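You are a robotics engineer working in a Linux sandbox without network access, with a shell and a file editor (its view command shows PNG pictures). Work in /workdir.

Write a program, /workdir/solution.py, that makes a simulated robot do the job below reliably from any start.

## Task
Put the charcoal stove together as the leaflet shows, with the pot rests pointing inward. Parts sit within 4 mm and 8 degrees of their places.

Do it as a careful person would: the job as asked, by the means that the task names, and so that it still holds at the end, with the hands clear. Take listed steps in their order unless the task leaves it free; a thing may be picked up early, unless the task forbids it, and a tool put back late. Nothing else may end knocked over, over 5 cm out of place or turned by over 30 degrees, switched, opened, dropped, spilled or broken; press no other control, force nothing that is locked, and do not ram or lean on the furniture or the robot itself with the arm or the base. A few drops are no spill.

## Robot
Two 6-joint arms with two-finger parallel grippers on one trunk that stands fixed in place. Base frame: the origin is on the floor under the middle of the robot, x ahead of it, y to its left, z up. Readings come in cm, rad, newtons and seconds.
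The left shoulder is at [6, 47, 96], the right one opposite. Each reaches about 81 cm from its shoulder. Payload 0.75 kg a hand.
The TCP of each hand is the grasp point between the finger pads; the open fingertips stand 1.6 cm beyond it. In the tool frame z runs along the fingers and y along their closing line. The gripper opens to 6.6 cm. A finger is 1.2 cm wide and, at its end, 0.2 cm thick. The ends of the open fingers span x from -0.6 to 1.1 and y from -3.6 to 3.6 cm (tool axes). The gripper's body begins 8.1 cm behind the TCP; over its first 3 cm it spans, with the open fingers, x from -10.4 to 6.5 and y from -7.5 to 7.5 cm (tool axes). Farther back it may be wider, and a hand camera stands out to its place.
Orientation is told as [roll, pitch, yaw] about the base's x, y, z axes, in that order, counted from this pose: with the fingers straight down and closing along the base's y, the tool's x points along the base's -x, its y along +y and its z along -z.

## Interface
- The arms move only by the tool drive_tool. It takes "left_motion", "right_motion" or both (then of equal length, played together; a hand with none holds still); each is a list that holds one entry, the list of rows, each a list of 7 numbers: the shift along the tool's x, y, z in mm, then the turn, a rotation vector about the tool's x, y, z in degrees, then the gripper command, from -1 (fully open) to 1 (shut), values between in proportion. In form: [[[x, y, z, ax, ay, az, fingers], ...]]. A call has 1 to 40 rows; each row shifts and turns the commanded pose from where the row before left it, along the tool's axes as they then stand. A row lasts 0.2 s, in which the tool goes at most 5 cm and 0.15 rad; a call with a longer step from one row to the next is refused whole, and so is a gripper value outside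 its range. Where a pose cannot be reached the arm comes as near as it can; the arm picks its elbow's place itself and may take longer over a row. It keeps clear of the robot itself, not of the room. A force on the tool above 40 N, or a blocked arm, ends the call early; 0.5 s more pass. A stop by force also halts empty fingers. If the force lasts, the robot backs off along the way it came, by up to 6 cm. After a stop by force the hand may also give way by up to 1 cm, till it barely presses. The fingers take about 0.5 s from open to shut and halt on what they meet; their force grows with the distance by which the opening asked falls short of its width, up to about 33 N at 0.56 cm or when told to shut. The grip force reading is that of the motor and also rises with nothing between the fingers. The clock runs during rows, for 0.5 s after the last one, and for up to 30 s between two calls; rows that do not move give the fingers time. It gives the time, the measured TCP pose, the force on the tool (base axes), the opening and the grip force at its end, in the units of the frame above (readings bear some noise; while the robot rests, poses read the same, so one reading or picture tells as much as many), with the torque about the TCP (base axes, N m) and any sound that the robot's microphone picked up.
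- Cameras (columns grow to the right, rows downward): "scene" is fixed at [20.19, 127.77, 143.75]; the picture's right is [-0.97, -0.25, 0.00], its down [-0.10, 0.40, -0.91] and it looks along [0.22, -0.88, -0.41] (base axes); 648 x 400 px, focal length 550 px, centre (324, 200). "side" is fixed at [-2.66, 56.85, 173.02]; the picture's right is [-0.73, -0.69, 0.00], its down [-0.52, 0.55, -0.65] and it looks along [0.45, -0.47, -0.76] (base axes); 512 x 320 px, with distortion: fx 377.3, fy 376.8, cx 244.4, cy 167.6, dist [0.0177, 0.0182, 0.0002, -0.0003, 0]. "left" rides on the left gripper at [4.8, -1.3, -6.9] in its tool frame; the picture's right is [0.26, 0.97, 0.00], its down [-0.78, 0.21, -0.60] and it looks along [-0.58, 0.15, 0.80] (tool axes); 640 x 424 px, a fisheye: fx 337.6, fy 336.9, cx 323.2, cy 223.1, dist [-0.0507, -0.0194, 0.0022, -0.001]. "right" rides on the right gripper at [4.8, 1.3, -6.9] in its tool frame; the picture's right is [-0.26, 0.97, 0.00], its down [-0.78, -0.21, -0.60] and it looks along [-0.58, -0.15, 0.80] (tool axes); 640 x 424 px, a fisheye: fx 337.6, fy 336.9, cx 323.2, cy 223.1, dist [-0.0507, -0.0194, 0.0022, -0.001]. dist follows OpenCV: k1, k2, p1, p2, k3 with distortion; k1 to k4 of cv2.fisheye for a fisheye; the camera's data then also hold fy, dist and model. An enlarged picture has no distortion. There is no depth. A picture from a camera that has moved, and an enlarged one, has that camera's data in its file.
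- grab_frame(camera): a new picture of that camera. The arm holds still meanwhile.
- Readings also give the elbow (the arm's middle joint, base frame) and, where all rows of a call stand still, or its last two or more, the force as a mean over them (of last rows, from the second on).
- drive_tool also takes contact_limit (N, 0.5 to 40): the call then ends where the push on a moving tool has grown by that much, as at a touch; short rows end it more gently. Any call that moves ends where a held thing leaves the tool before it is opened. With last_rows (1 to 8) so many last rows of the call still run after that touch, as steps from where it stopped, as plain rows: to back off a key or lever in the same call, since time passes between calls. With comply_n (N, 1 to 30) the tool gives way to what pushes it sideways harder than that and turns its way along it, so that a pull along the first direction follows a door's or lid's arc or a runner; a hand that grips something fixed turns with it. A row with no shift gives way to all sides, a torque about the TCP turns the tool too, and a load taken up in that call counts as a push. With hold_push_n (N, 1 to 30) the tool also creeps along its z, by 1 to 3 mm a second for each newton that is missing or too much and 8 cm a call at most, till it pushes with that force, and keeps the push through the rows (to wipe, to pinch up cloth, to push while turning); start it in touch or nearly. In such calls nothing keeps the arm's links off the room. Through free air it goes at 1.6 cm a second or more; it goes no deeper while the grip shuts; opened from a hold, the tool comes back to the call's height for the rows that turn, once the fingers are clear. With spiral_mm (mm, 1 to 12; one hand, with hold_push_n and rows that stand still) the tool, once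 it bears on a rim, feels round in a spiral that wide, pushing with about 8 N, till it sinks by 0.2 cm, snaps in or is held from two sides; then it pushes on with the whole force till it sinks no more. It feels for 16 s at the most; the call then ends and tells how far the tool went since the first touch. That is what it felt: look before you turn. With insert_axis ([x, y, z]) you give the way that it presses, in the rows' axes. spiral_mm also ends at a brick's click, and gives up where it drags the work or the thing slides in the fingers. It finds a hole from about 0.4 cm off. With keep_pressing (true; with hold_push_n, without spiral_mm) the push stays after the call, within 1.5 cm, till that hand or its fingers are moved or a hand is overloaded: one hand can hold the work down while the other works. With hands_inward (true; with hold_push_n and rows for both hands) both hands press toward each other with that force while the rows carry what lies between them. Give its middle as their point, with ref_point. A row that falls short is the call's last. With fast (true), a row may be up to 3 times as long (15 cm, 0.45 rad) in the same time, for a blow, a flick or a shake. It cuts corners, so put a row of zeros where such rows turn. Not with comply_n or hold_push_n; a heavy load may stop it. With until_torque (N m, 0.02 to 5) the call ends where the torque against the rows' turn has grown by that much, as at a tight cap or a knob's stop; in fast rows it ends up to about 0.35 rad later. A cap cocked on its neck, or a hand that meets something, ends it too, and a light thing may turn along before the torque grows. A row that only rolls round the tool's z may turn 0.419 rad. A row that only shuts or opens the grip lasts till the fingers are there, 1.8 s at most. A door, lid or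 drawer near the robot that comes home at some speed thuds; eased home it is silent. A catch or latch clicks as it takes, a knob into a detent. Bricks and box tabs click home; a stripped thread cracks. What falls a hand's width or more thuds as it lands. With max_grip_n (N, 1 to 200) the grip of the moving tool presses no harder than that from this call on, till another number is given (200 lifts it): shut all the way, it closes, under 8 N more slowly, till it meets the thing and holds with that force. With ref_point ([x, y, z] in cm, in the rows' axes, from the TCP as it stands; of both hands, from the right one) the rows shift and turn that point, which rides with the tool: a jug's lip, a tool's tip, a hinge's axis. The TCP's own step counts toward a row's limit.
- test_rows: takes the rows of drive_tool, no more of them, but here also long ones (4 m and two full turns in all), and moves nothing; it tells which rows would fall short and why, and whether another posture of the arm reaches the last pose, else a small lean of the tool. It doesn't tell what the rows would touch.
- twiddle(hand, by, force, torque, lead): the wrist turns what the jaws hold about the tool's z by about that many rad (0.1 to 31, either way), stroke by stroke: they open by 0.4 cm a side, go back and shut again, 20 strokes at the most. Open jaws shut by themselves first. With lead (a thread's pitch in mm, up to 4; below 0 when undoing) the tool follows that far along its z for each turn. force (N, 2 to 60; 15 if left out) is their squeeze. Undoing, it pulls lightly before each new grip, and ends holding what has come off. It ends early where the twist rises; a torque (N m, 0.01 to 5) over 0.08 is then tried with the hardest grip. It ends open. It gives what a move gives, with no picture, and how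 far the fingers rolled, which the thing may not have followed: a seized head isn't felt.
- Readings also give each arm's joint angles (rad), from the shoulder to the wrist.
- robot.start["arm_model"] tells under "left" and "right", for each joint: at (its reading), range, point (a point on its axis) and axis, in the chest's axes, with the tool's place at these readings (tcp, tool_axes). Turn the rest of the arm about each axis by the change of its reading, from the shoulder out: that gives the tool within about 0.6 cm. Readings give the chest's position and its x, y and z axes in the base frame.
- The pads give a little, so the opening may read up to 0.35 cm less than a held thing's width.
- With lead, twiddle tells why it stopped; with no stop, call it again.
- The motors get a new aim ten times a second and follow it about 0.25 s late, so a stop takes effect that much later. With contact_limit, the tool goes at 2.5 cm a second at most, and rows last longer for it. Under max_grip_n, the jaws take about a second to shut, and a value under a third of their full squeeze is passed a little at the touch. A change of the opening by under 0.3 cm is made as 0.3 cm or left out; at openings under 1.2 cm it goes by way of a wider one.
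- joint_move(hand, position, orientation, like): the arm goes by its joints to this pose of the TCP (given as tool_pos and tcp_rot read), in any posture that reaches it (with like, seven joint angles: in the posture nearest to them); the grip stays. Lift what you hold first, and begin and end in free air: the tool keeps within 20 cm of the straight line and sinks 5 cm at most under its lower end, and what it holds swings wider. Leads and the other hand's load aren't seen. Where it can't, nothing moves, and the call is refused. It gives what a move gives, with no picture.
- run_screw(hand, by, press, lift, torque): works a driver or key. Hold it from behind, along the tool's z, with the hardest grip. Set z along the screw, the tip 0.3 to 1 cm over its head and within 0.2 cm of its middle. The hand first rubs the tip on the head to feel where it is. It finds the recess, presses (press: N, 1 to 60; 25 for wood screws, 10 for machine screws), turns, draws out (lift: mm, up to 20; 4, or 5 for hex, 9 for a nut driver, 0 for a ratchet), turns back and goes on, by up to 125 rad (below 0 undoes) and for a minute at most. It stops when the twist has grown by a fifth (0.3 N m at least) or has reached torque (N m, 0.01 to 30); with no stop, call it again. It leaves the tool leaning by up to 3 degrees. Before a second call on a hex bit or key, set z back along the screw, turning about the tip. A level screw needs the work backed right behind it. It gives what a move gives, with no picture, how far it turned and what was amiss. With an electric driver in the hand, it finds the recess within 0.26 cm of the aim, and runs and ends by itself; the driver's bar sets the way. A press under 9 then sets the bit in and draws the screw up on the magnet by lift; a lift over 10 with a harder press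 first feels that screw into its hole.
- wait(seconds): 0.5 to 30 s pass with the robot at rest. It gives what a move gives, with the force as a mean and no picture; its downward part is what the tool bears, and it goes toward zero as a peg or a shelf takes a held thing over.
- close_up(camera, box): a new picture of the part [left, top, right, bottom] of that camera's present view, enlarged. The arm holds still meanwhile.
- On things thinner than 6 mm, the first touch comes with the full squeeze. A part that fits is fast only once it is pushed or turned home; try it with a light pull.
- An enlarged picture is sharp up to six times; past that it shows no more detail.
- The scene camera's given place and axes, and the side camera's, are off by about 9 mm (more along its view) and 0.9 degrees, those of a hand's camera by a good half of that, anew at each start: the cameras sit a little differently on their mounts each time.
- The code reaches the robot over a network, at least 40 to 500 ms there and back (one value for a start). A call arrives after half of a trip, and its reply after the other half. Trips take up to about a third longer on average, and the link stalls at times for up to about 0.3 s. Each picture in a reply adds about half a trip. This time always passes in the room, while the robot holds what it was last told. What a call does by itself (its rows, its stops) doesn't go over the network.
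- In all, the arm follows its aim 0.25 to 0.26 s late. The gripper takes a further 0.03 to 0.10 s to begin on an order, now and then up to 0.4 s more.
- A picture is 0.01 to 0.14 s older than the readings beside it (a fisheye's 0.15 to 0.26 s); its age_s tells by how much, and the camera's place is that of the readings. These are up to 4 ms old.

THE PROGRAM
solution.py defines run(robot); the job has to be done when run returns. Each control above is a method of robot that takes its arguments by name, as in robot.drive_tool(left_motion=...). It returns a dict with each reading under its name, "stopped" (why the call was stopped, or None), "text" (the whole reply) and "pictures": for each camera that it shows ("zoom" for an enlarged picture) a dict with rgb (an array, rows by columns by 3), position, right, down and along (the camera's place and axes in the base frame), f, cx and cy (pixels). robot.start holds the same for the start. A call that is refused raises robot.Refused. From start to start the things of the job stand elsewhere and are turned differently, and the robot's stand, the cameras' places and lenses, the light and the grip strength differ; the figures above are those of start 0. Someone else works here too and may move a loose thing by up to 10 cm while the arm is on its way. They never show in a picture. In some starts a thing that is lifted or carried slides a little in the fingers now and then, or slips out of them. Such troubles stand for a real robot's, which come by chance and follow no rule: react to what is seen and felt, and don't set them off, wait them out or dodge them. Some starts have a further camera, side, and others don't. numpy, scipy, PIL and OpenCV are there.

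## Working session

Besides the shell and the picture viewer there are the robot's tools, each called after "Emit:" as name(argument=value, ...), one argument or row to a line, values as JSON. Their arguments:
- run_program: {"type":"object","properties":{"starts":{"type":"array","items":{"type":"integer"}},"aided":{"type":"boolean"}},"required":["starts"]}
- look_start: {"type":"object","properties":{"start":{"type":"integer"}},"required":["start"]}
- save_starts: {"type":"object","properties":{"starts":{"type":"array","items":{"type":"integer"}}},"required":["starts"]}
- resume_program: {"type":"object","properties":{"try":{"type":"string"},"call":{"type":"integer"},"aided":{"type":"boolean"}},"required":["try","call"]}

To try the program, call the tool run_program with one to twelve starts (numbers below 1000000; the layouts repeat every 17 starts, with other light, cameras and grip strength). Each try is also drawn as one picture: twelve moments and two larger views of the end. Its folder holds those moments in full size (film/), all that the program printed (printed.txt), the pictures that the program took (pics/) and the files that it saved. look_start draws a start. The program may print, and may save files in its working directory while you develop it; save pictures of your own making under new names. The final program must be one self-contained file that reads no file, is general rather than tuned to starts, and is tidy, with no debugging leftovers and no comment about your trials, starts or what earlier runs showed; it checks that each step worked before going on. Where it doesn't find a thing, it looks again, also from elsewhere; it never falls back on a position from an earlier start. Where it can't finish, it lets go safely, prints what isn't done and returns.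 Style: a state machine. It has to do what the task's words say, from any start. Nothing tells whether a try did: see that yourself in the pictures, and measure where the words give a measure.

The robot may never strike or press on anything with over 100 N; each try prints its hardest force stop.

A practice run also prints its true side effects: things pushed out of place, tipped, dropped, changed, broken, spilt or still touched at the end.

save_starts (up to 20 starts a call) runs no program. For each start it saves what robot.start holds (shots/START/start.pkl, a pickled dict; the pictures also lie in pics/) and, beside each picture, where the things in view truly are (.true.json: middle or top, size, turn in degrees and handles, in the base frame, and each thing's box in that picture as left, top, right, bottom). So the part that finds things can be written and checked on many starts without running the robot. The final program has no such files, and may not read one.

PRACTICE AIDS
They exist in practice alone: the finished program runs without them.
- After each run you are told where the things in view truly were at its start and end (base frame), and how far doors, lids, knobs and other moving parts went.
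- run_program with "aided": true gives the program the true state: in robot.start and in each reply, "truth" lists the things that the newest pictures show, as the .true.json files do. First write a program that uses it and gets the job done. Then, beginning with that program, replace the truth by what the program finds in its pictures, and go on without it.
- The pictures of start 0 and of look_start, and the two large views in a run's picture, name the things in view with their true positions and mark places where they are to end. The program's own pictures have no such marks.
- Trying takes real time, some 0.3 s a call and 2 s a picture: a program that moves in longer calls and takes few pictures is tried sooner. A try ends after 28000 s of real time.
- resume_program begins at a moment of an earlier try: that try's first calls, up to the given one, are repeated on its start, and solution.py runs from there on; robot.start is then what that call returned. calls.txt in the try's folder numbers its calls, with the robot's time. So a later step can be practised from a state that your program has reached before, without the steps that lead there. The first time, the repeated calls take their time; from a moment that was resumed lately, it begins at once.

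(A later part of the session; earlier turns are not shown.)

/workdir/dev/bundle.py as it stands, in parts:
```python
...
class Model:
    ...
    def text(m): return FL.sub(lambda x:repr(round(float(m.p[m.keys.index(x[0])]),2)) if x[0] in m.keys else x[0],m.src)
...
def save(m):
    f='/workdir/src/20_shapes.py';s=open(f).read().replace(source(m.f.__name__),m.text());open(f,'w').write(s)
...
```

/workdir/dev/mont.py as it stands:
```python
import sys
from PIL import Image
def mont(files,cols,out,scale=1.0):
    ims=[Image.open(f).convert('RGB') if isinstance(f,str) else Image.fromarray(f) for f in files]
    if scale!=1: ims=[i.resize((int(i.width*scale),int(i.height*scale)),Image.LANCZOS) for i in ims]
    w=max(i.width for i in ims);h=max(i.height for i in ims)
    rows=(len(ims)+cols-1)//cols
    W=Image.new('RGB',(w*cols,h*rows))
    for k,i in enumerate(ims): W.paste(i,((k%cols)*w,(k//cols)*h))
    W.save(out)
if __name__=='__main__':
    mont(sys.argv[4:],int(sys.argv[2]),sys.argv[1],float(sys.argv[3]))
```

```bash
cd /workdir && cat src/80_moves.py; cat dev/py dev/show.py dev/build.sh dev/ed.py
```

```text
# ---------------------------------------------------------------- moves

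def fingers_down(x, y, z, lean=0):
    return shift(x, y, z) @ turn("y", 180 - lean)


def off_course(T, wanted, points, direction):
    """How far points at the pose T are beside their wanted places, and how far short of them along a direction."""
    errors = apply(wanted, points) - apply(T, points)
    short = errors @ direction
    return norm(errors - short[:, None] * direction, axis=1).max(), short.mean()


class Worker:
    """The moves that the job is made of, each guided by the hands' cameras."""

    def __init__(self, robot):
        self.rig = Rig(robot)
        self.world = World(robot, self.rig.arms)
        self.planner = Planner(self.world)

    def home(self, hand):
        return hand.arm.joints(fingers_down(21, -46 * hand.arm.sign, 109))

    def go_home(self, hand):
        if abs(self.home(hand) - hand.arm.q).max() > 0.1:
            self.travel(hand, self.home(hand))

    def travel(self, hand, q):
        self.rig.move({hand.arm: self.planner.route(hand, within_range(q))})

    def glide(self, targets, speed=6.0, free=True):
        """Takes hands to poses along straight lines."""
        routes = {}
        for hand, T in targets.items():
            q = hand.joints(np.array([blend(hand.pose, T, t) for t in np.linspace(0, 1, 9)]))
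            routes[hand.arm] = within_range(np.unwrap(np.r_[[hand.arm.q], q[1:]], axis=0)[1:])
        self.rig.move(routes, speed, free)

    def keep_in_sight(self, hand, things):
        """Looks; a thing that should show and doesn't is lost. Tells of each whether it was in sight."""
        seen = self.world.look(hand, things)
        for thing, there in zip(things, seen):
            if there is False and thing.parent is not hand:
                raise Missing(thing)
        return seen

    def aim(self, point, distance, eyes, things=()):
        """Turns a free hand's camera on a point of some things, away from its earlier places, and adds to those."""
        free = [hand for hand in self.world.hands if not self.world.held(hand)]
        hand, q = self.planner.viewpoint(free, point, distance, things, eyes)
        self.go_home(self.world.other(hand))
        self.travel(hand, q)
        if hand.arm.asked_opening < FULLY_OPEN:
            self.rig.set_fingers({hand.arm: FULLY_OPEN})
        eyes.append(hand.camera.pose[:3, 3])
        return hand

    def glance(self, hand, view, but):
        """Checks the things on the bench that a picture shows from near by."""
        for thing in self.world.known(but):
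            if thing.parent is not self.world.body and norm(thing.middle - hand.camera.pose[:3, 3]) < 45:
                if self.world.measure(hand, view, thing) is False and thing.kind in LEAFLET:
                    thing.doubtful = thing.parent not in self.world.hands

    def inspect(self, thing):
        """Tells whether a thing is about where it is believed to be, from up to three places."""
        world, eyes, seen, expected = self.world, [], False, thing.local
        for _ in range(3):
            hand = self.aim(apply(thing.pose, thing.kind.focus), 16 + thing.kind.radius, eyes, [thing])
            view = world.view(hand)
            if thing.parent is world.body and world.measure(hand, view, world.body) is False:
                raise Missing(world.body)
            seen |= bool(world.measure(hand, view, thing))
            self.glance(hand, view, thing)
            if seen and (thing.parent is not world.body or sits_at(thing, expected)):
                break
        return seen

    def confirm(self, thing, point):
        """Takes a close look at a point and makes sure that the thing stands there."""
        world, eyes = self.world, []
        spots = world.SEARCHED[norm((world.SEARCHED - point)[:, :2], axis=1) < 8]
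        for _ in range(2):
            hand = self.aim(point, 19 + thing.kind.radius, eyes, [thing])
            worth, match, local = world.find(hand, world.view(hand), thing, spots)
            if worth > SURE:
                world.settle(hand, thing, match, local)
                return True
        thing.lost = True
        return False

    def haunts(self, thing):
        """The points round which to look for a thing, beginning where it was last."""
        last = np.r_[thing.middle[:2], self.world.bench.local[2, 3] + 3]
        grid = [np.r_[x, y, last[2]] for x in (36, 56) for y in (-42, -20, 15, 42)]
        return [last] + sorted(grid, key=lambda point: norm(point - last))

    def search(self, thing):
        """Looks for a lost thing that stands upright on the bench."""
        world, eyes = self.world, []
        for point in self.haunts(thing):
            hand = self.aim(point, 32, eyes)
            worth, _, local = world.find(hand, world.view(hand), thing, world.SEARCHED)
            if worth > 0.48 and self.confirm(thing, apply(world.bench.pose @ local, thing.kind.middle)):
                return True
        return False

    def sights(self, thing, point, distance, eyes):
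        """Looks at a point from two more places."""
        for _ in range(2):
            hand = self.aim(point, distance, eyes)
            view = self.world.view(hand)
            self.glance(hand, view, thing)
            yield Sight(self.world, hand, view, thing)

    def close_in(self, thing, T, sights, least):
        """Tells whether close looks bear out, with some least merit, that a lost part lies about at a pose."""
        eyes = []
        with contextlib.suppress(OutOfSight):
            for _ in range(3):
                middle = apply(T, thing.kind.middle)
                sights = sights[-2:] + list(self.sights(thing, middle, 15 + thing.kind.radius, eyes))
                worth, merits, T = Hunt(self.world, thing, sights, middle, 6).finds()[0]
                if merits[-2:].min() > least - 0.14 and np.sort(merits)[1:].mean() > least:
                    self.world.regain(thing, T)
                if not thing.lost or worth < Hunt.LIKELY:
                    break
        return not thing.lost

    def hunt(self, thing):
        """Looks for a lost part that may lie anyhow and on anything; in the end again where it was last."""
        (last, *others), eyes = self.haunts(thing), []
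        for point, least in [(last, 0.72)] * 2 + [(point, 0.72) for point in others] + [(last, 0.62)]:
            sights = list(self.sights(thing, point, 32, eyes if point is last else []))
            for worth, _, T in Hunt(self.world, thing, sights, point, 18).finds()[:2]:
                if worth > Hunt.PROMISING and self.close_in(thing, T, sights, least):
                    return True
        return False

    def reach_for(self, hand, thing, grasp, width):
        """Brings the open fingers round a thing."""
        obstacles, tips = placed(self.world.known()), np.array([[0.35, 1, 1.6], [0.35, -1, 1.6]])
        openings = width + np.array([LEAST_PLAY, 1.7, 2.4])
        costs = crowding(thing.pose @ grasp, open_balls(openings, 0), obstacles, self.world.headroom)
        self.rig.set_fingers({hand.arm: openings[np.argmin(np.maximum.accumulate(costs) - 0.1 * openings)]})
        self.travel(hand, hand.joints(thing.pose @ grasp @ STAND_OFF))
        self.keep_in_sight(hand, [thing])
        for back, tolerance in ((2.4, 0.25), (0, 0.14)):
            for _ in range(5):
                self.glide({hand: thing.pose @ grasp @ shift(z=-back)})
                self.keep_in_sight(hand, [thing])
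                beside, short = off_course(hand.pose, thing.pose @ grasp @ shift(z=-back), tips, hand.pose[:3, 2])
                if beside < tolerance and abs(short) < 0.2 + back / 3:
                    break
            if max(beside, abs(short) - back / 3) > 0.5:
                raise Trouble("the fingers don't get round the " + thing.kind.name)

    def grip(self, hands, width):
        self.rig.set_fingers({hand.arm: 0 for hand in hands})
        if not all(max(width - 0.55, EMPTY) < hand.arm.opening < width + 0.5 for hand in hands):
            raise Trouble("the grip has missed")

    def take(self, hand, thing, grasp, width):
        """Shuts the fingers on a thing, which centres and squares it between them."""
        self.grip([hand], width)
        thing.hand_to(hand)
        thing.setbacks = 0
        thing.local = to_pose(to_step(thing.local @ grasp) * (1, 0, 1, 0, 1, 0)) @ inv(grasp)
        thing.loosen(0.3 * thing.leeway())

    def lead(self, hand, thing, T, **how):
        """Takes a held thing to a pose."""
        self.glide({hand: T @ inv(thing.local)}, **how)

    def watch(self, hand, thing, base):
        """Sees how a held thing lies in the fingers, and where it is before the body or the parts in that."""
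        world, view = self.world, self.world.view(hand)
        thing.loosen(0.003 * thing.leeway())
        if hand.arm.opening < EMPTY:
            raise Trouble("the %s has left the fingers" % thing.kind.name)
        if not world.measure(hand, view, thing):
            thing.loosen(3 * thing.leeway())
            unseen = world.measure(hand, view, thing) is False and not world.find_swung(hand, view, thing)
            if unseen and base is world.body:
                raise Trouble("the %s doesn't show in the fingers" % thing.kind.name)
        seen = world.measure(hand, view, base) if isinstance(base, Thing) else True
        if seen is False:
            raise Missing(base)
        for part in world.known():
            if seen is None and part.parent is base:
                world.measure(hand, view, part)

    def steer(self, hand, thing, base, T, along, beyond=0.0, free=True):
        """Takes a held thing to a pose in the frame base, or some cm beyond; tells how far off its front end is."""
        self.lead(hand, thing, base.pose @ shift(*beyond * along) @ T, speed=4, free=free)
        self.watch(hand, thing, base)
        depth = apply(T, thing.kind.points) @ along
        return off_course(inv(base.pose) @ thing.pose, T, thing.kind.points[depth > depth.max() - 1], along)

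    def insert(self, hand, thing, base, way, farther, aside):
        """Lines a held thing up before its place and feeds it in; tells whether it got there.

        To make up for what the pictures get wrong, its aim is off by some cm: farther from the camera's side, which
        is how it can swing in the fingers, and aside.
        """
        entry, end = way[-2:]
        along = unit((end - entry)[:3, 3])
        away = unit(np.cross(along, (entry @ inv(thing.local))[:3, 1]))
        entry = shift(*farther * away + aside * np.cross(away, along)) @ entry
        self.steer(hand, thing, base, entry, along, -0.6)
        for _ in range(8):
            beside, short = self.steer(hand, thing, base, entry, along)
            if beside < thing.kind.tolerance and abs(short) < 0.3:
                break
        fed = self.feed(hand, thing, base, entry, end)
        if not fed:
            thing.loosen(0.3 * thing.leeway())
        return fed

    def feed(self, hand, thing, base, entry, end):
        """Leads a held thing on step by step with little force; tells whether it got there without jamming."""
        travel = (end - entry)[:3, 3]
        for done in np.linspace(min(1.0 / norm(travel), 1), 1, int(np.ceil(norm(travel) / 2.2 + 0.55))):
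            push = 0.0
            for _ in range(3):
                beside, short = self.steer(hand, thing, base, blend(entry, end, done), unit(travel), push, False)
                if push + short > 0.85 or short < 0.2 and beside < 0.2 + 2 * thing.kind.tolerance:
                    break
                push = np.clip(push + short, 0, 1 - short)
            if short > 0.4:
                return False
        return beside < 0.35 + thing.kind.tolerance

    def let_go(self, hands):
        """Opens the fingers a little and draws them off."""
        self.rig.set_fingers({hand.arm: hand.arm.opening + LEAST_PLAY for hand in hands})
        for hand in hands:
            hand.arm.load = 0.0
        self.glide({hand: hand.pose @ STAND_OFF for hand in hands})

    def beside(self, hand):
        """The things that a hand may be touching."""
        balls = hand_balls(round(hand.arm.opening, 1))
        return [thing for thing in self.world.known() if gaps(hand.pose, balls, placed([thing])).min() < 1.5]
#!/bin/bash
cd /workdir/dev; OPENBLAS_NUM_THREADS=1 PYTHONPATH=/workdir/dev:$PYTHONPATH timeout ${T:-500} python3 "$@"
"""show.py run cols scale n[:x0,y0,x1,y1][b|c|r] ...   (b: before, c: colours, r: raw)"""
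from lib import *
import re
run,cols,sc=sys.argv[1],int(sys.argv[2]),float(sys.argv[3]);R=records(run);ims=[]
for a in sys.argv[4:]:
    if '_' in a: R=records(a);continue
    n,crop,mode=re.match(r'(\d+)(?::([\d,]+))?(\w*)',a).groups();n=max(k for k in R if k<=int(n) and 'pic' in R[k]);rec=R[n];v=view_of(rec)
    h,op,cam,T,things=rec['before' if mode=='b' or 'after' not in rec else 'after'];im=bright(v,sc)
    if mode=='c': im=cv2.resize(np.array([[200,180,120],[90,90,255],[255,0,0]],np.uint8)[v.colours]*~v.covered[...,None],None,fx=sc,fy=sc)
    elif mode!='r':
        tri=[apply(T,kind_of(k,r).shape.triangles) for k,r,T in things]
        for i,(k,r,T) in enumerate(things): draw(im,v,kind_of(k,r).shape,T,np.concatenate([NONE]+tri[:i]+tri[i+1:]),(0,255,0) if k=='body' else (0,255,255))
    if crop: x0,y0,x1,y1=(int(int(c)*sc) for c in crop.split(','));im=im[y0:y1,x0:x1].copy()
    cv2.putText(im,f'{n} {h[0]}',(4,16),0,.55,(255,255,0),1);ims.append(im)
mont(ims,cols,'/workdir/pics/a.png')
#!/bin/bash
# usage: [LIMIT=s] [STOP=expr] [RESUME="('011_start0',55)"] dev/build.sh [final]
cd /workdir; tar czf bak/src_$(date +%d%H%M%S).tgz src; cat src/*.py > solution.py
if [ "$1" != final ]; then cat dev/wrap.py $EXTRA >> solution.py; echo "LIMIT=${LIMIT:-2400}; STOP=\"${STOP}\"; RESUME=${RESUME:-None}" >> solution.py; fi
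python3 -m py_compile solution.py && wc -l solution.py
def sub(f,a,b):
    import glob
    f=(glob.glob('/workdir/src/%s*'%f) or [f])[0];s=open(f).read(); assert s.count(a)==1,(f,a[:60],s.count(a)); open(f,'w').write(s.replace(a,b))
```

```bash
cd /workdir && ls runs/045_start91/pics | grep right.png | head -40 | tr '\n' ' '; dev/py - <<'E'
from PIL import Image, ImageDraw
import glob
fs=sorted(glob.glob('/workdir/runs/045_start91/pics/*_right.png'), key=lambda f:int(f.split('/')[-1].split('_')[0]))[2:14]
W=Image.new('RGB',(480*3,318*4))
for k,f in enumerate(fs):
    im=Image.open(f).convert('RGB').resize((480,318)); ImageDraw.Draw(im).text((5,5),f.split('/')[-1],fill='yellow'); W.paste(im,(480*(k%3),318*(k//3)))
W.save('/workdir/pics/a.png')
E
```

```text
000_right.png 002_right.png 003_right.png 009_right.png 013_right.png 016_right.png 041_right.png 049_right.png 052_right.png 054_right.png 057_right.png 059_right.png 067_right.png 070_right.png 078_right.png 080_right.png 083_right.png 085_right.png 088_right.png 090_right.png 092_right.png 1001_right.png 1004_right.png 100_right.png 1021_right.png 1023_right.png 1029_right.png 1031_right.png 1038_right.png 1040_right.png 1042_right.png 1048_right.png 1054_right.png 1056_right.png 1058_right.png 1061_right.png 1064_right.png 1067_right.png 107_right.png 1084_right.png 
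```

View /workdir/pics/a.png

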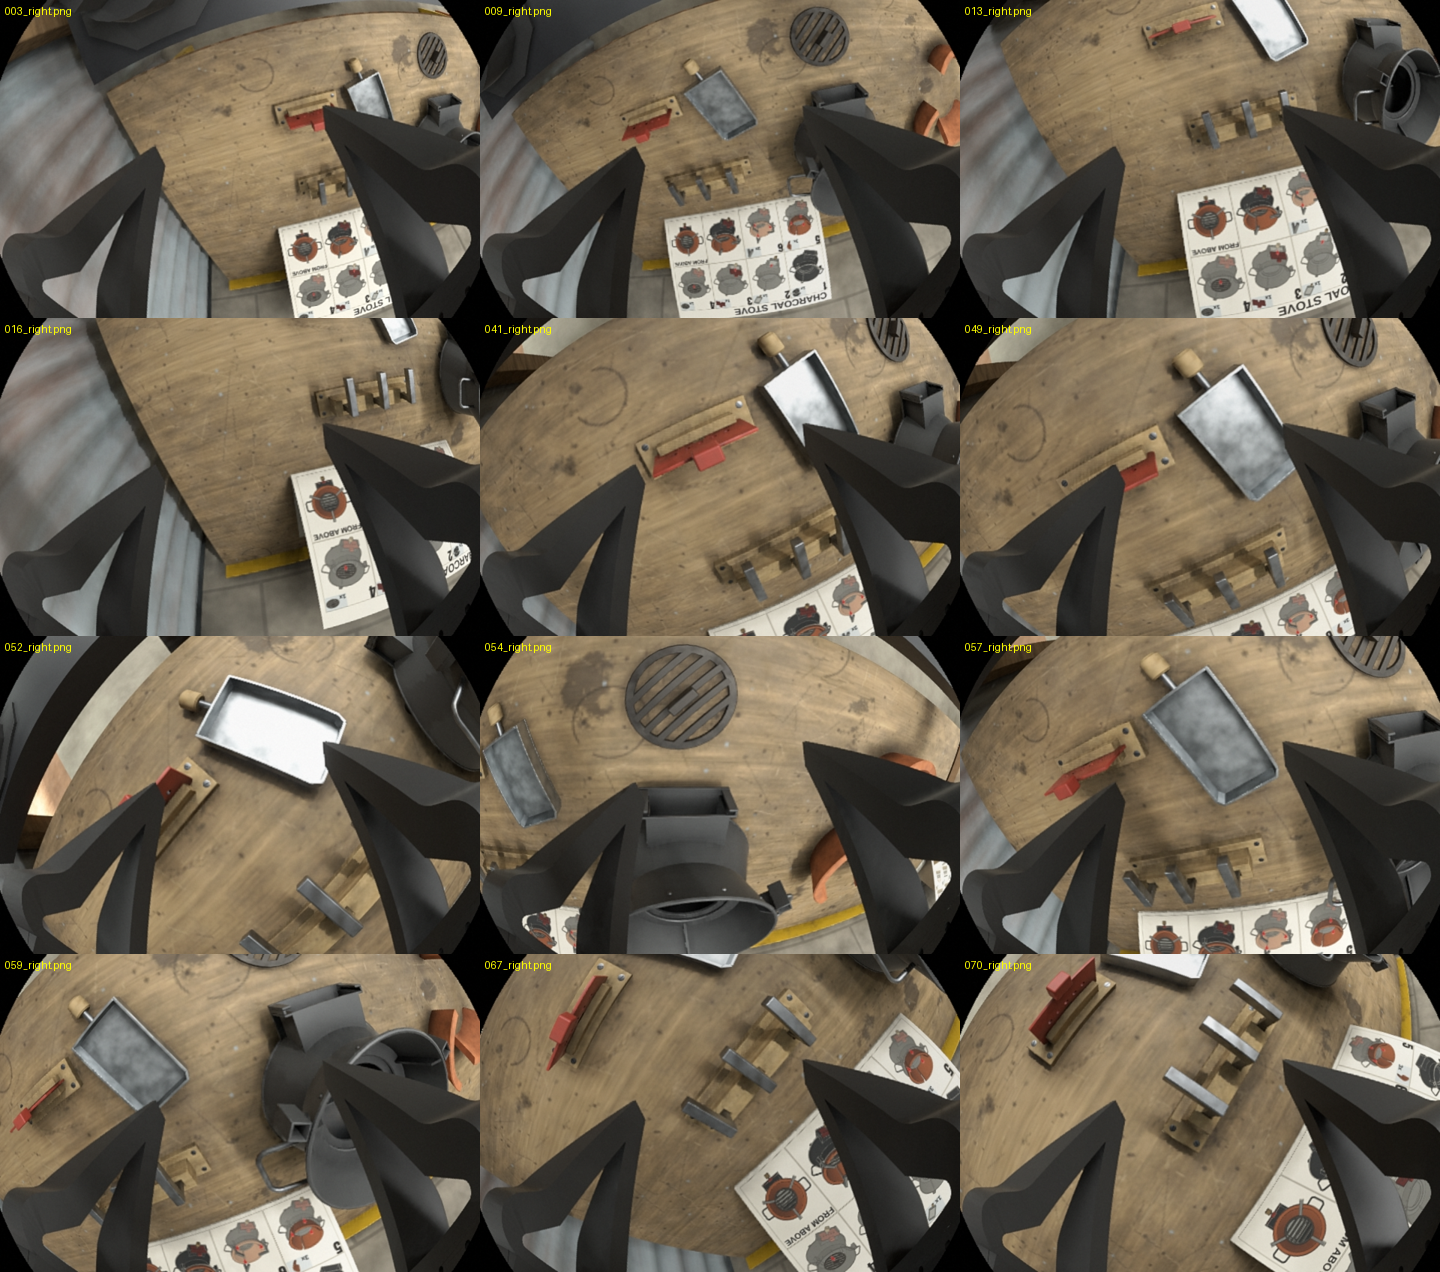

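```bash
cd /workdir && cat dev/wrap.py dev/lib.py; LIMIT=260 dev/build.sh
```

```text
# ================= dev wrapper
import os, time, pickle, threading, traceback
cv2.setNumThreads(1)
np.set_printoptions(precision=2, suppress=True, linewidth=200)
class Spy:
    def __init__(s, r, n=0): s.r, s.start, s.Refused, s.n, s.t, s.truth, s.last = r, r.start, r.Refused, n, 0, [], {}
    def __getattr__(s, name):
        def call(**k):
            rep = getattr(s.r, name)(**k); s.n += 1; s.t = rep.get('time', s.t)
            if name == 'grab_frame': s.truth = rep.pop('truth', []); s.pic = rep['pictures'][k['camera']]
            else: s.last = rep
            if rep['stopped'] or 'as far as' in rep['text']:
                a = k.get('hand') or ('left' if 'left_motion' in k else 'right')
                LOG('!!', name, a, rep.get(a + '_tool_pos'), rep.get(a + '_joint angles'), rep['stopped'], [v for key, v in rep.items() if 'as far' in key])
            for key in rep:
                if 'sound' in key or 'heard' in key: LOG('!! sound', rep[key])
            return rep
        return call
_log = open('log.txt', 'w'); _rec = open('views.pkl', 'wb'); _mov = open('moves.pkl', 'wb'); _t0 = time.time()
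def LOG(*a): print('%d %.0fs' % (SPY.n, SPY.t), *a, file=_log, flush=True)
def _st(T): s = to_step(T); return '[%.2f %.2f %.2f|%.1f %.1f %.1f]' % (*s[:3], *np.degrees(s[3:]))
def _mid(th, T): return _st(shift(*-th.kind.middle) @ T @ shift(*th.kind.middle))
def _patch(c, n):
    def deco(f):
        old = getattr(c, n); setattr(c, n, functools.wraps(old)(lambda *a, **k: f(old, *a, **k)))
    return deco
_merits = []; _best = best_match
def best_match(*a): m = _best(*a); _merits.append(m.worth); return m
_off = off_course
def off_course(*a): r = _off(*a); LOG('   off beside %.2f short %.2f' % r); return r
def _snap(W, h, tag): pickle.dump((SPY.n, tag, h.name, h.arm.opening, h.camera.local, h.pose, [(x.kind.name, isinstance(x.kind, Rack), x.seen_from(h.camera)[0]) for x in W.known()]), _rec); _rec.flush()
@_patch(World, 'view')
def _(old, W, h):
    v = old(W, h); pickle.dump((SPY.n, 'pic', {**SPY.pic, 'rgb': cv2.imencode('.jpg', v.rgb, [cv2.IMWRITE_JPEG_QUALITY, 96, cv2.IMWRITE_JPEG_SAMPLING_FACTOR, cv2.IMWRITE_JPEG_SAMPLING_FACTOR_444])[1]}, h.wood, SPY.truth), _rec); _snap(W, h, 'before'); return v
@_patch(World, 'measure')
def _(old, W, h, v, x, *a):
    _merits.clear(); A = x.seen_from(h.camera)[0]; r = old(W, h, v, x, *a); _snap(W, h, 'after')
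    if r is not None or x.kind is BODY or x.parent is h: LOG('   see', h.name[0], x.kind.name, r, np.array(_merits), _mid(x, inv(A) @ x.seen_from(h.camera)[0]), 'grip' + _st(shift(-.35, 0, -1) @ x.local @ JOB.plan.grasp @ shift(.35, 0, 1)) if x.parent is h else '')
    return r
@_patch(World, 'find')
def _(old, W, h, v, x, *a):
    r = old(W, h, v, x, *a)
    if r[0] > .4: LOG('   find', h.name[0], x.kind.name, '%.2f' % r[0], apply(r[2], x.kind.middle), round(yaw_of(r[2])), round(tilt_of(r[2])))
    return r
@_patch(Hunt, 'finds')
def _(old, H):
    r = old(H); LOG('HUNT', H.kind.name, H.point.round(), H.reach, *['%.1f%s@%s/%.0f' % (w, M.round(2), apply(T, H.kind.middle).round(1), tilt_of(T)) for w, M, T in r[:2]]); return r
@_patch(World, 'calibrate')
def _(old, W, h): _merits.clear(); old(W, h); LOG('CALIB', h.name, h.calibrated, np.array(_merits))
@_patch(World, 'settle')
def _(old, W, h, *a): old(W, h, *a); _snap(W, h, 'after')
@_patch(Rig, 'move')
def _(old, R, routes, *a, **k):
    pre = {arm: (arm.q.copy(), arm.lag.copy()) for arm in routes}; old(R, routes, *a, **k)
    for arm, q in routes.items(): pickle.dump((SPY.n, arm.name, *pre[arm], np.atleast_2d(q)[-1], arm.joints(arm.command), arm.q, arm.heading, arm.load, a, SPY.last[arm.name + '_ft_force'], SPY.last[arm.name + '_ft_torque']), _mov); _mov.flush()
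    for arm, q in routes.items(): LOG('  move', arm.name[0], arm.read_pose[:3, 3].round(1), 'err', (arm.read_pose - arm.tool(np.atleast_2d(q)[-1]))[:3, 3], 'F', np.round(SPY.last[arm.name + '_ft_force']))
@_patch(Rig, 'set_fingers')
def _(old, R, o, *a): old(R, o, *a); LOG('  fingers', [(a.name[0], round(float(v), 2), a.opening, SPY.last[a.name + '_gripper_force']) for a, v in o.items()])
def _state(old, J):
    W = J.world; p = J.plan
    J.rig.robot = W.robot = J.mishaps = None
    class P(pickle.Pickler):
        def persistent_id(s, o):
            if isinstance(o, Kind): return 'LAID_OUT[%d]' % LAID_OUT.index(o) if isinstance(o, Rack) else [n for n, k in globals().items() if k is o][0]
            if isinstance(o, type) and globals().get(o.__name__) is o: return o.__name__
            if isinstance(o, Exception): return 'None'
    with open('state_%d.pkl' % SPY.n, 'ab') as f: P(f).dump((old.__name__, J.__dict__))
    J.rig.robot = W.robot = SPY; J.mishaps = Trouble, SPY.Refused
    LOG('STATE', old.__name__, '(%.0f real %.0f cpu)' % (time.time() - _t0, time.process_time()), *((p.thing.kind.name, p.hand.name, 'to', 'body' if p.base is W.body else 'BENCH', apply(p.way[-1], p.thing.kind.middle).round(), 'cost %.1f' % p.cost, 'at', p.thing.middle.round(1), 'tilt %.0f' % (180 - tilt_of(p.thing.pose @ p.grasp)), p.grasp[:3, 3].round(1)) if old.__name__ == 'pick' else ()))
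    if STOP and eval(STOP, globals(), dict(state=old.__name__, J=J, W=W, p=p)): return None
    dd = [x for x in W.things if x.doubtful or old.__name__ == 'review']
    try: r = old(J)
    except J.mishaps as e: LOG('TROUBLE', e); raise
    if old.__name__ in ('check', 'review'):
        for x in dd:
            if x.parent is W.body: LOG(old.__name__.upper(), x.kind.name, x.seat, _mid(x, inv(nearest_seat(x)[1]) @ x.local))
    if old.__name__ in ('survey', 'move_body'): LOG('WORLD %.2f' % W.bench.pose[2, 3], *['%s(%.1f %.1f %.0f)' % (x.kind.name[:5], *x.middle[:2], yaw_of(x.pose)) for x in W.known()])
    return r
for _n in 'survey choose shove pick put slide_pan centre_lining check move_body review recover'.split(): _patch(Job, _n)(_state)
def run(robot):
    global SPY, JOB
    dog = threading.Timer(LIMIT, lambda: (print('WATCHDOG', flush=True), os._exit(3))); dog.daemon = True; dog.start()
    SPY = Spy(robot, RESUME[1] if RESUME else 0); JOB = Job(SPY)
    if RESUME:
        class U(pickle.Unpickler):
            def persistent_load(s, i): return eval(i)
        name, d = U(open('/workdir/runs/%s/state_%d.pkl' % RESUME, 'rb')).load()
        JOB.__dict__.update(d); JOB.rig.robot = JOB.world.robot = SPY; JOB.mishaps = Trouble, SPY.Refused; Job.survey = getattr(Job, name)
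    try: JOB.run()
    except Exception: traceback.print_exc(-4); LOG('CRASH', traceback.format_exc())
    LOG('END (%.0f real %.0f cpu)' % (time.time() - _t0, time.process_time())); dog.cancel()
@_patch(Worker, 'insert')
def _(old, J, h, x, base, way, *a): r = old(J, h, x, base, way, *a); LOG('INSERT', x.kind.name, a, r); return r
"""loads src/*.py for offline use"""
import sys,pickle,glob,json,time,os
for _f in sorted(glob.glob('/workdir/src/*.py')): exec(compile(open(_f).read(),_f,'exec'))
sys.path.insert(0,'/workdir/dev')
from mont import mont
np.set_printoptions(precision=2,suppress=True,linewidth=200)
NONE=np.zeros((0,3,3))
def bright(v,sc=1): return cv2.resize((255*(v.rgb/255)**.65).astype(np.uint8),None,fx=sc,fy=sc,interpolation=cv2.INTER_CUBIC)
def draw(im,v,sh,T,screens=NONE,col=(0,255,0)):
    sc=im.shape[0]/v.rgb.shape[0]
    for u,w in np.rint((Trace(v,sh,T,screens,3000).pixels+.5)*sc-.5).astype(int):
        if 0<=w<im.shape[0] and 0<=u<im.shape[1]: im[w,u]=col
    return im
def truth(s):
    out={}
    for f in glob.glob(f'/workdir/shots/{s}/pics/*.true.json'):
        for t in json.load(open(f))['things']: out[tuple(t['centre'])]=t
    return list(out.values())
def unpack(p):
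    return {**p,'rgb':cv2.imdecode(p['rgb'],1)} if p['rgb'].ndim<3 else p
def records(run):
    out={}
    with open(f'/workdir/runs/{run}/views.pkl','rb') as f:
        for _ in range(100000):
            try: r=pickle.load(f)
            except Exception: break
            out.setdefault(r[0],{})[r[1]]=r[2:]
    return out
def kind_of(name,rack=False): return [k for k in [*LAID_OUT,*LEAFLET,SHUTTER_STAND,REST_STAND] if k.name==name and isinstance(k,Rack)==rack][0]
def view_of(rec):
    v=View(unpack(rec['pic'][0]),rec['pic'][1]);h,op,cam=rec['before'][:3]
    v.cover(apply(inv(cam),fingers_shape(round(op,1)).triangles),4);return v
def load_state(run,n):
    class U(pickle.Unpickler):
        def persistent_load(s,i): return eval(i)
    name,d=U(open(f'/workdir/runs/{run}/state_{n}.pkl','rb')).load();J=Job.__new__(Job);J.__dict__.update(d);return name,J
def moves(run):
    out=[]
    with open(f'/workdir/runs/{run}/moves.pkl','rb') as f:
        for _ in range(100000):
            try: out.append(pickle.load(f))
            except Exception: break
    return out
_st0=pickle.load(open('/workdir/shots/0/start.pkl','rb'));ARMS={n:Arm(n,_st0) for n in('right','left')}
2566 solution.py
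```

Emit:
run_program(
  starts=[91],
  aided=false,
)

```text
start 91: the program did not end by itself; ended at 305 s after 201 calls; force stops 0; side effects: none; picture: runs/046_start91/film.png
truly, at the start (base frame, cm): ash pan middle [37.6, -17.1, 75.2], turned -73.0 degrees; air shutter middle [37.0, -30.0, 78.9], turned -90.0 degrees; cast grate middle [31.2, 3.9, 75.2], turned 137.0 degrees; clay lining middle [56.3, 30.9, 77.8], turned -86.0 degrees; clay lining middle [57.4, 47.9, 77.8], turned 34.0 degrees; clay lining middle [35.1, 38.8, 77.8], turned -167.0 degrees; pot rest middle [53.4, -19.0, 78.5], turned 0.0 degrees; pot rest middle [53.4, -25.0, 78.5], turned 0.0 degrees; pot rest middle [53.4, -31.0, 78.5], turned 0.0 degrees; stove body middle [53.5, 5.0, 81.3], turned -90.0 degrees
truly, at the end (base frame, cm): ash pan middle [46.7, 4.7, 77.4], turned -90.0 degrees; air shutter middle [41.7, 4.8, 79.9], turned 90.0 degrees; cast grate middle [32.0, 21.0, 75.2], turned -165.0 degrees; clay lining middle [56.3, 30.9, 77.8], turned -86.0 degrees; clay lining middle [57.4, 47.9, 77.8], turned 34.0 degrees; clay lining middle [35.1, 38.8, 77.8], turned -167.0 degrees; pot rest middle [53.4, -19.0, 78.5], turned 0.0 degrees; pot rest middle [53.4, -25.0, 78.5], turned 0.0 degrees; pot rest middle [53.4, -31.0, 78.5], turned 0.0 degrees; stove body middle [53.5, 5.0, 81.3], turned -90.0 degrees; stove leaflet middle [79.8, -22.4, 87.3], turned -94.0 degrees
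Trouble: the grate isn't where it was
WATCHDOG
```

```bash
cd /workdir && dev/build.sh final; grep -v "move\|   see" runs/046_start91/log.txt | head -50 | cut -c1-250; grep "see" runs/046_start91/log.txt | head -40 | cut -c1-160; cat runs/045_start91/pics/067_right.json; cat dev/r_replay.py | head -40
```

```text
2470 solution.py
0 0s STATE survey (0 real 1 cpu)
2 4s CALIB right True [0.89]
3 4s    find r grate 0.84 [28.5   0.16  1.23] -130 0
3 4s    find r ash pan 0.64 [ 37.52 -16.86   1.19] 20 0
3 4s    find r shutter's stand 0.85 [ 36.64 -28.72   4.3 ] -177 0
3 4s    find r pot rests' stand 0.41 [43.77  2.91  3.79] 20 0
4 4s CALIB left True [0.9]
5 4s    find l lining 0.71 [59.27 47.68  3.8 ] 34 0
5 4s    find l lining 0.70 [56.92 30.21  3.8 ] -86 0
5 4s    find l lining 0.70 [35.2  38.33  3.8 ] -167 0
7 12s    find r pot rests' stand 0.69 [ 54.15 -26.93   3.79] -1 0
8 12s    find l body 0.68 [53.27  3.84  7.39] -1 0
17 29s    find l body 0.72 [54.    4.86  7.39] 0 0
19 34s    find l lining 0.72 [57.9  48.02  3.8 ] 34 0
21 37s    find l lining 0.68 [56.74 30.74  3.8 ] -86 0
23 42s    find l lining 0.80 [35.5  38.81  3.8 ] -167 0
25 48s    find l grate 0.78 [31.55  3.74  1.23] 47 0
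28 57s    find r ash pan 0.80 [ 38.6  -17.1    1.19] 17 0
30 60s    find r shutter's stand 0.84 [ 37.58 -30.17   4.3 ] -180 0
32 64s    find r pot rests' stand 0.66 [ 55.09 -25.38   3.79] 0 0
32 64s WORLD 74.17 body(54.1 4.8 0) linin(57.9 48.0 34) linin(56.7 30.8 -86) linin(35.5 38.8 -167) grate(31.6 3.7 47) ash p(38.4 -17.1 17) shutt(37.6 -30.1 -180) pot r(56.7 -25.3 0) shutt(37.6 -30.1 -180) pot r(54.1 -31.3 0) pot r(54.1 -25.3 0) pot r
32 64s STATE check (59 real 16 cpu)
32 64s STATE choose (59 real 16 cpu)
32 64s STATE pick (63 real 19 cpu) grate left to BENCH [32. 21.  1.] cost 8.7 at [31.6  3.7 75.4] tilt 0 [ 0.  -0.4  2.8]
34 73s   fingers [('l', 3.4, 3.4, 0.0)]
36 79s TROUBLE the grate isn't where it was
36 79s STATE recover (72 real 20 cpu)
36 79s STATE check (72 real 20 cpu)
38 83s   fingers [('l', 6.6, 6.6, 0.0)]
45 96s    find l grate 0.79 [32.8   9.86  1.23] 47 0
47 100s    find l grate 0.75 [32.79  9.76  1.23] 47 0
47 100s STATE choose (91 real 24 cpu)
47 100s STATE pick (91 real 24 cpu) grate left to BENCH [32. 21.  1.] cost 8.5 at [32.7  9.6 75.3] tilt 0 [ 0.  -0.4  2.8]
48 102s   fingers [('l', 3.4, 3.4, 0.2)]
52 110s    off beside 0.22 short 0.16
54 112s    off beside 0.24 short -0.08
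56 114s    off beside 0.04 short -0.09
57 115s   fingers [('l', 0.0, 0.96, 33.6)]
59 117s STATE put (105 real 25 cpu)
63 123s    off beside 0.14 short 0.03
64 124s   fingers [('l', 2.06, 2.06, 0.1)]
65 126s STATE check (113 real 25 cpu)
67 130s   fingers [('l', 6.6, 6.55, 0.0)]
68 130s STATE choose (116 real 25 cpu)
68 130s STATE pick (117 real 25 cpu) ash pan right to body [-12.   0.   4.] cost 3.2 at [ 38.3 -17.2  75.2] tilt 10 [-4.2 -3.7  2.7]
70 135s   fingers [('r', 1.37, 1.36, 0.0)]
74 142s    off beside 0.13 short 0.00
76 144s    off beside 0.31 short -0.05
78 146s    off beside 0.33 short -0.04
80 147s    off beside 0.06 short -0.01
5 4s    see l grate True [0.82] [-0.55 1.07 -1.75|-1.7 0.1 -3.6] 
5 4s    see l ash pan True [0.64 0.67] [0.35 0.10 -0.33|0.4 0.0 0.7] 
7 12s    see r lining True [0.86] [0.48 0.23 1.56|0.1 -1.1 -0.2] 
7 12s    see r lining True [0.89] [-0.03 0.11 0.07|0.1 -0.0 0.1] 
7 12s    see r grate True [0.83] [-0.62 0.08 -0.33|0.2 0.1 0.2] 
7 12s    see r ash pan True [0.67] [0.19 0.30 -0.49|0.4 -0.3 -0.2] 
7 12s    see r shutter's stand True [0.6  0.79] [-0.18 0.94 0.08|0.0 -0.1 -0.3] 
8 12s    see l lining True [0.78] [-0.12 0.36 0.00|0.2 0.1 0.2] 
8 12s    see l lining True [0.7] [-0.18 0.15 -0.12|-0.1 0.0 0.2] 
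8 12s    see l lining True [0.8] [-0.24 -0.05 -0.09|-0.1 -0.1 -0.2] 
8 12s    see l grate True [0.72] [-0.04 -0.08 0.00|-0.0 -0.1 -0.3] 
8 12s    see l ash pan True [0.68] [0.06 0.02 -0.09|0.1 -0.1 0.1] 
8 12s    see l shutter's stand True [0.78] [0.03 0.01 0.04|0.0 -0.0 -0.0] 
8 12s    see l pot rests' stand True [0.69] [-0.02 -0.03 0.14|-0.1 -0.2 0.0] 
10 18s    see r body True [0.75 0.79] [-0.52 1.26 -0.15|-0.2 1.0 0.7] 
10 18s    see r ash pan True [0.58 0.63] [-0.07 0.26 0.04|0.1 0.3 -0.1] 
10 18s    see r shutter's stand True [0.77] [0.12 0.01 0.04|0.0 0.1 -0.2] 
10 18s    see r pot rests' stand True [0.76] [-0.02 0.03 0.08|-0.1 0.0 0.0] 
11 18s    see l body True [0.72] [-0.08 0.11 -0.03|0.3 0.2 -0.1] 
11 18s    see l lining True [0.71] [-0.02 -0.01 -0.01|-0.0 0.0 0.2] 
11 18s    see l lining True [0.69] [-0.00 -0.02 -0.01|0.0 -0.1 -0.1] 
11 18s    see l lining True [0.77] [0.00 0.01 0.01|-0.0 0.0 0.0] 
11 18s    see l ash pan True [0.64 0.68] [-0.03 0.01 0.02|-0.0 0.0 -0.0] 
13 21s    see r body True [0.79] [-0.22 0.03 -0.03|-0.0 0.1 0.2] 
13 21s    see r ash pan True [0.69] [-0.08 0.06 0.04|0.1 0.1 -0.0] 
13 21s    see r pot rests' stand True [0.77] [-0.15 0.20 0.05|-0.2 -0.0 -0.1] 
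14 21s    see l body True [0.73] [-0.02 -0.06 0.01|0.1 -0.1 0.0] 
14 21s    see l lining True [0.71] [-0.03 0.06 0.04|0.0 0.0 0.1] 
14 21s    see l lining True [0.77] [0.00 -0.04 0.01|-0.0 -0.0 0.0] 
36 79s    see l grate False [0.25 0.38] [-0.00 -0.00 -0.00|0.0 -0.0 0.0] 
39 83s    see l grate False [0.29 0.43] [-0.00 0.00 -0.00|0.0 0.0 0.0] 
39 83s    see l body True [0.68] [0.04 -0.00 -0.05|0.0 0.0 0.1] 
39 83s    see l lining True [0.83] [0.03 0.08 0.04|0.0 0.1 -0.0] 
39 83s    see l ash pan True [0.7] [-0.16 -0.15 0.01|-0.0 -0.0 -0.2] 
39 83s    see l pot rest True [0.8] [0.20 0.03 0.22|-0.1 0.8 -0.0] 
41 88s    see l grate False [0.3  0.41] [0.00 -0.00 0.00|0.0 0.0 0.0] 
41 88s    see l body True [0.66] [-0.08 -0.00 -0.01|0.2 -0.0 0.0] 
41 88s    see l ash pan True [0.73] [-0.06 0.06 -0.02|0.0 -0.0 -0.0] 
43 93s    see l grate False [0.27 0.38] [-0.00 0.00 -0.00|-0.0 -0.0 0.0] 
43 93s    see l body True [0.79] [-0.04 -0.09 -0.07|-0.2 0.1 -0.0] 
{"position": [41.7, -22.98, 101.4], "right": [0.7152, 0.667, 0.209], "down": [0.462, -0.6756, 0.5747], "along": [0.5245, -0.3145, -0.7912], "f": 337.6, "cx": 323.2, "cy": 223.1, "fy": 336.9, "dist": [-0.0507, -0.0194, 0.0022, -0.001], "model": "fisheye", "age_s": 0.19}"""replays the pictures of rests held end-on; prints the tip's shift (mm, outward) from the estimate before the grip"""
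import os;os.environ['OPENBLAS_NUM_THREADS']='1'
from lib import *
import lib,re
new=lib.down_the_peg
for d in sorted(glob.glob('/workdir/runs/0[2-9]*/log.txt')):
    run=d.split('/')[-2]
    if run<'026' or run[:3]=='040': continue
    L=open(d).read().split('\n');S=[(i,l) for i,l in enumerate(L) if ' STATE ' in l];R=None
    for k,(i,l) in enumerate(S[:-2]):
        if not('STATE pick' in l and 'pot rest' in l and 'to body' in l and 'STATE put' in S[k+1][1]): continue
        n1,n2=int(S[k+1][1].split()[0]),int(S[k+2][1].split()[0])
        try: J=load_state(run,n1)[1]
        except Exception: continue
        cam=apply(J.plan.grasp,(4.8,0,-6.9))[0]
        if cam>1.5 or n2-n1<5: continue
        R=R or records(run);out=[]
        for rule in (lambda e:False,new):
            lib.down_the_peg=rule;J=load_state(run,n1)[1];W=J.world;h=J.plan.hand;x=J.plan.thing
            W.screens=lambda *a:NONE;A=min((t for kk,r,t in R[n1]['before'][4] if kk=='pot rest'),key=lambda t:norm(apply(t,6*Z)))
            x.put(h,h.camera.local@A,0*np.eye(6));x.loosen(.3*x.leeway());h.camera.fade(0,doubt(.001,.001));tr=[]
            for n in range(n1,min(n2,n1+60)):
                if n in R and 'pic' in R[n]:
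                    x.loosen(.003*x.leeway());W.measure(h,view_of(R[n]),x);tr.append(10*(inv(A)@x.seen_from(h.camera)[0])[0,3])
            out.append(' '.join('%4.0f'%t for t in np.array(tr)[[0,3,6,-1]]))
        print('%4.1f %.1f %s %3d'%(cam,J.plan.grasp[0,3],run,n2-n1),*out,sep='  |',flush=True)
```

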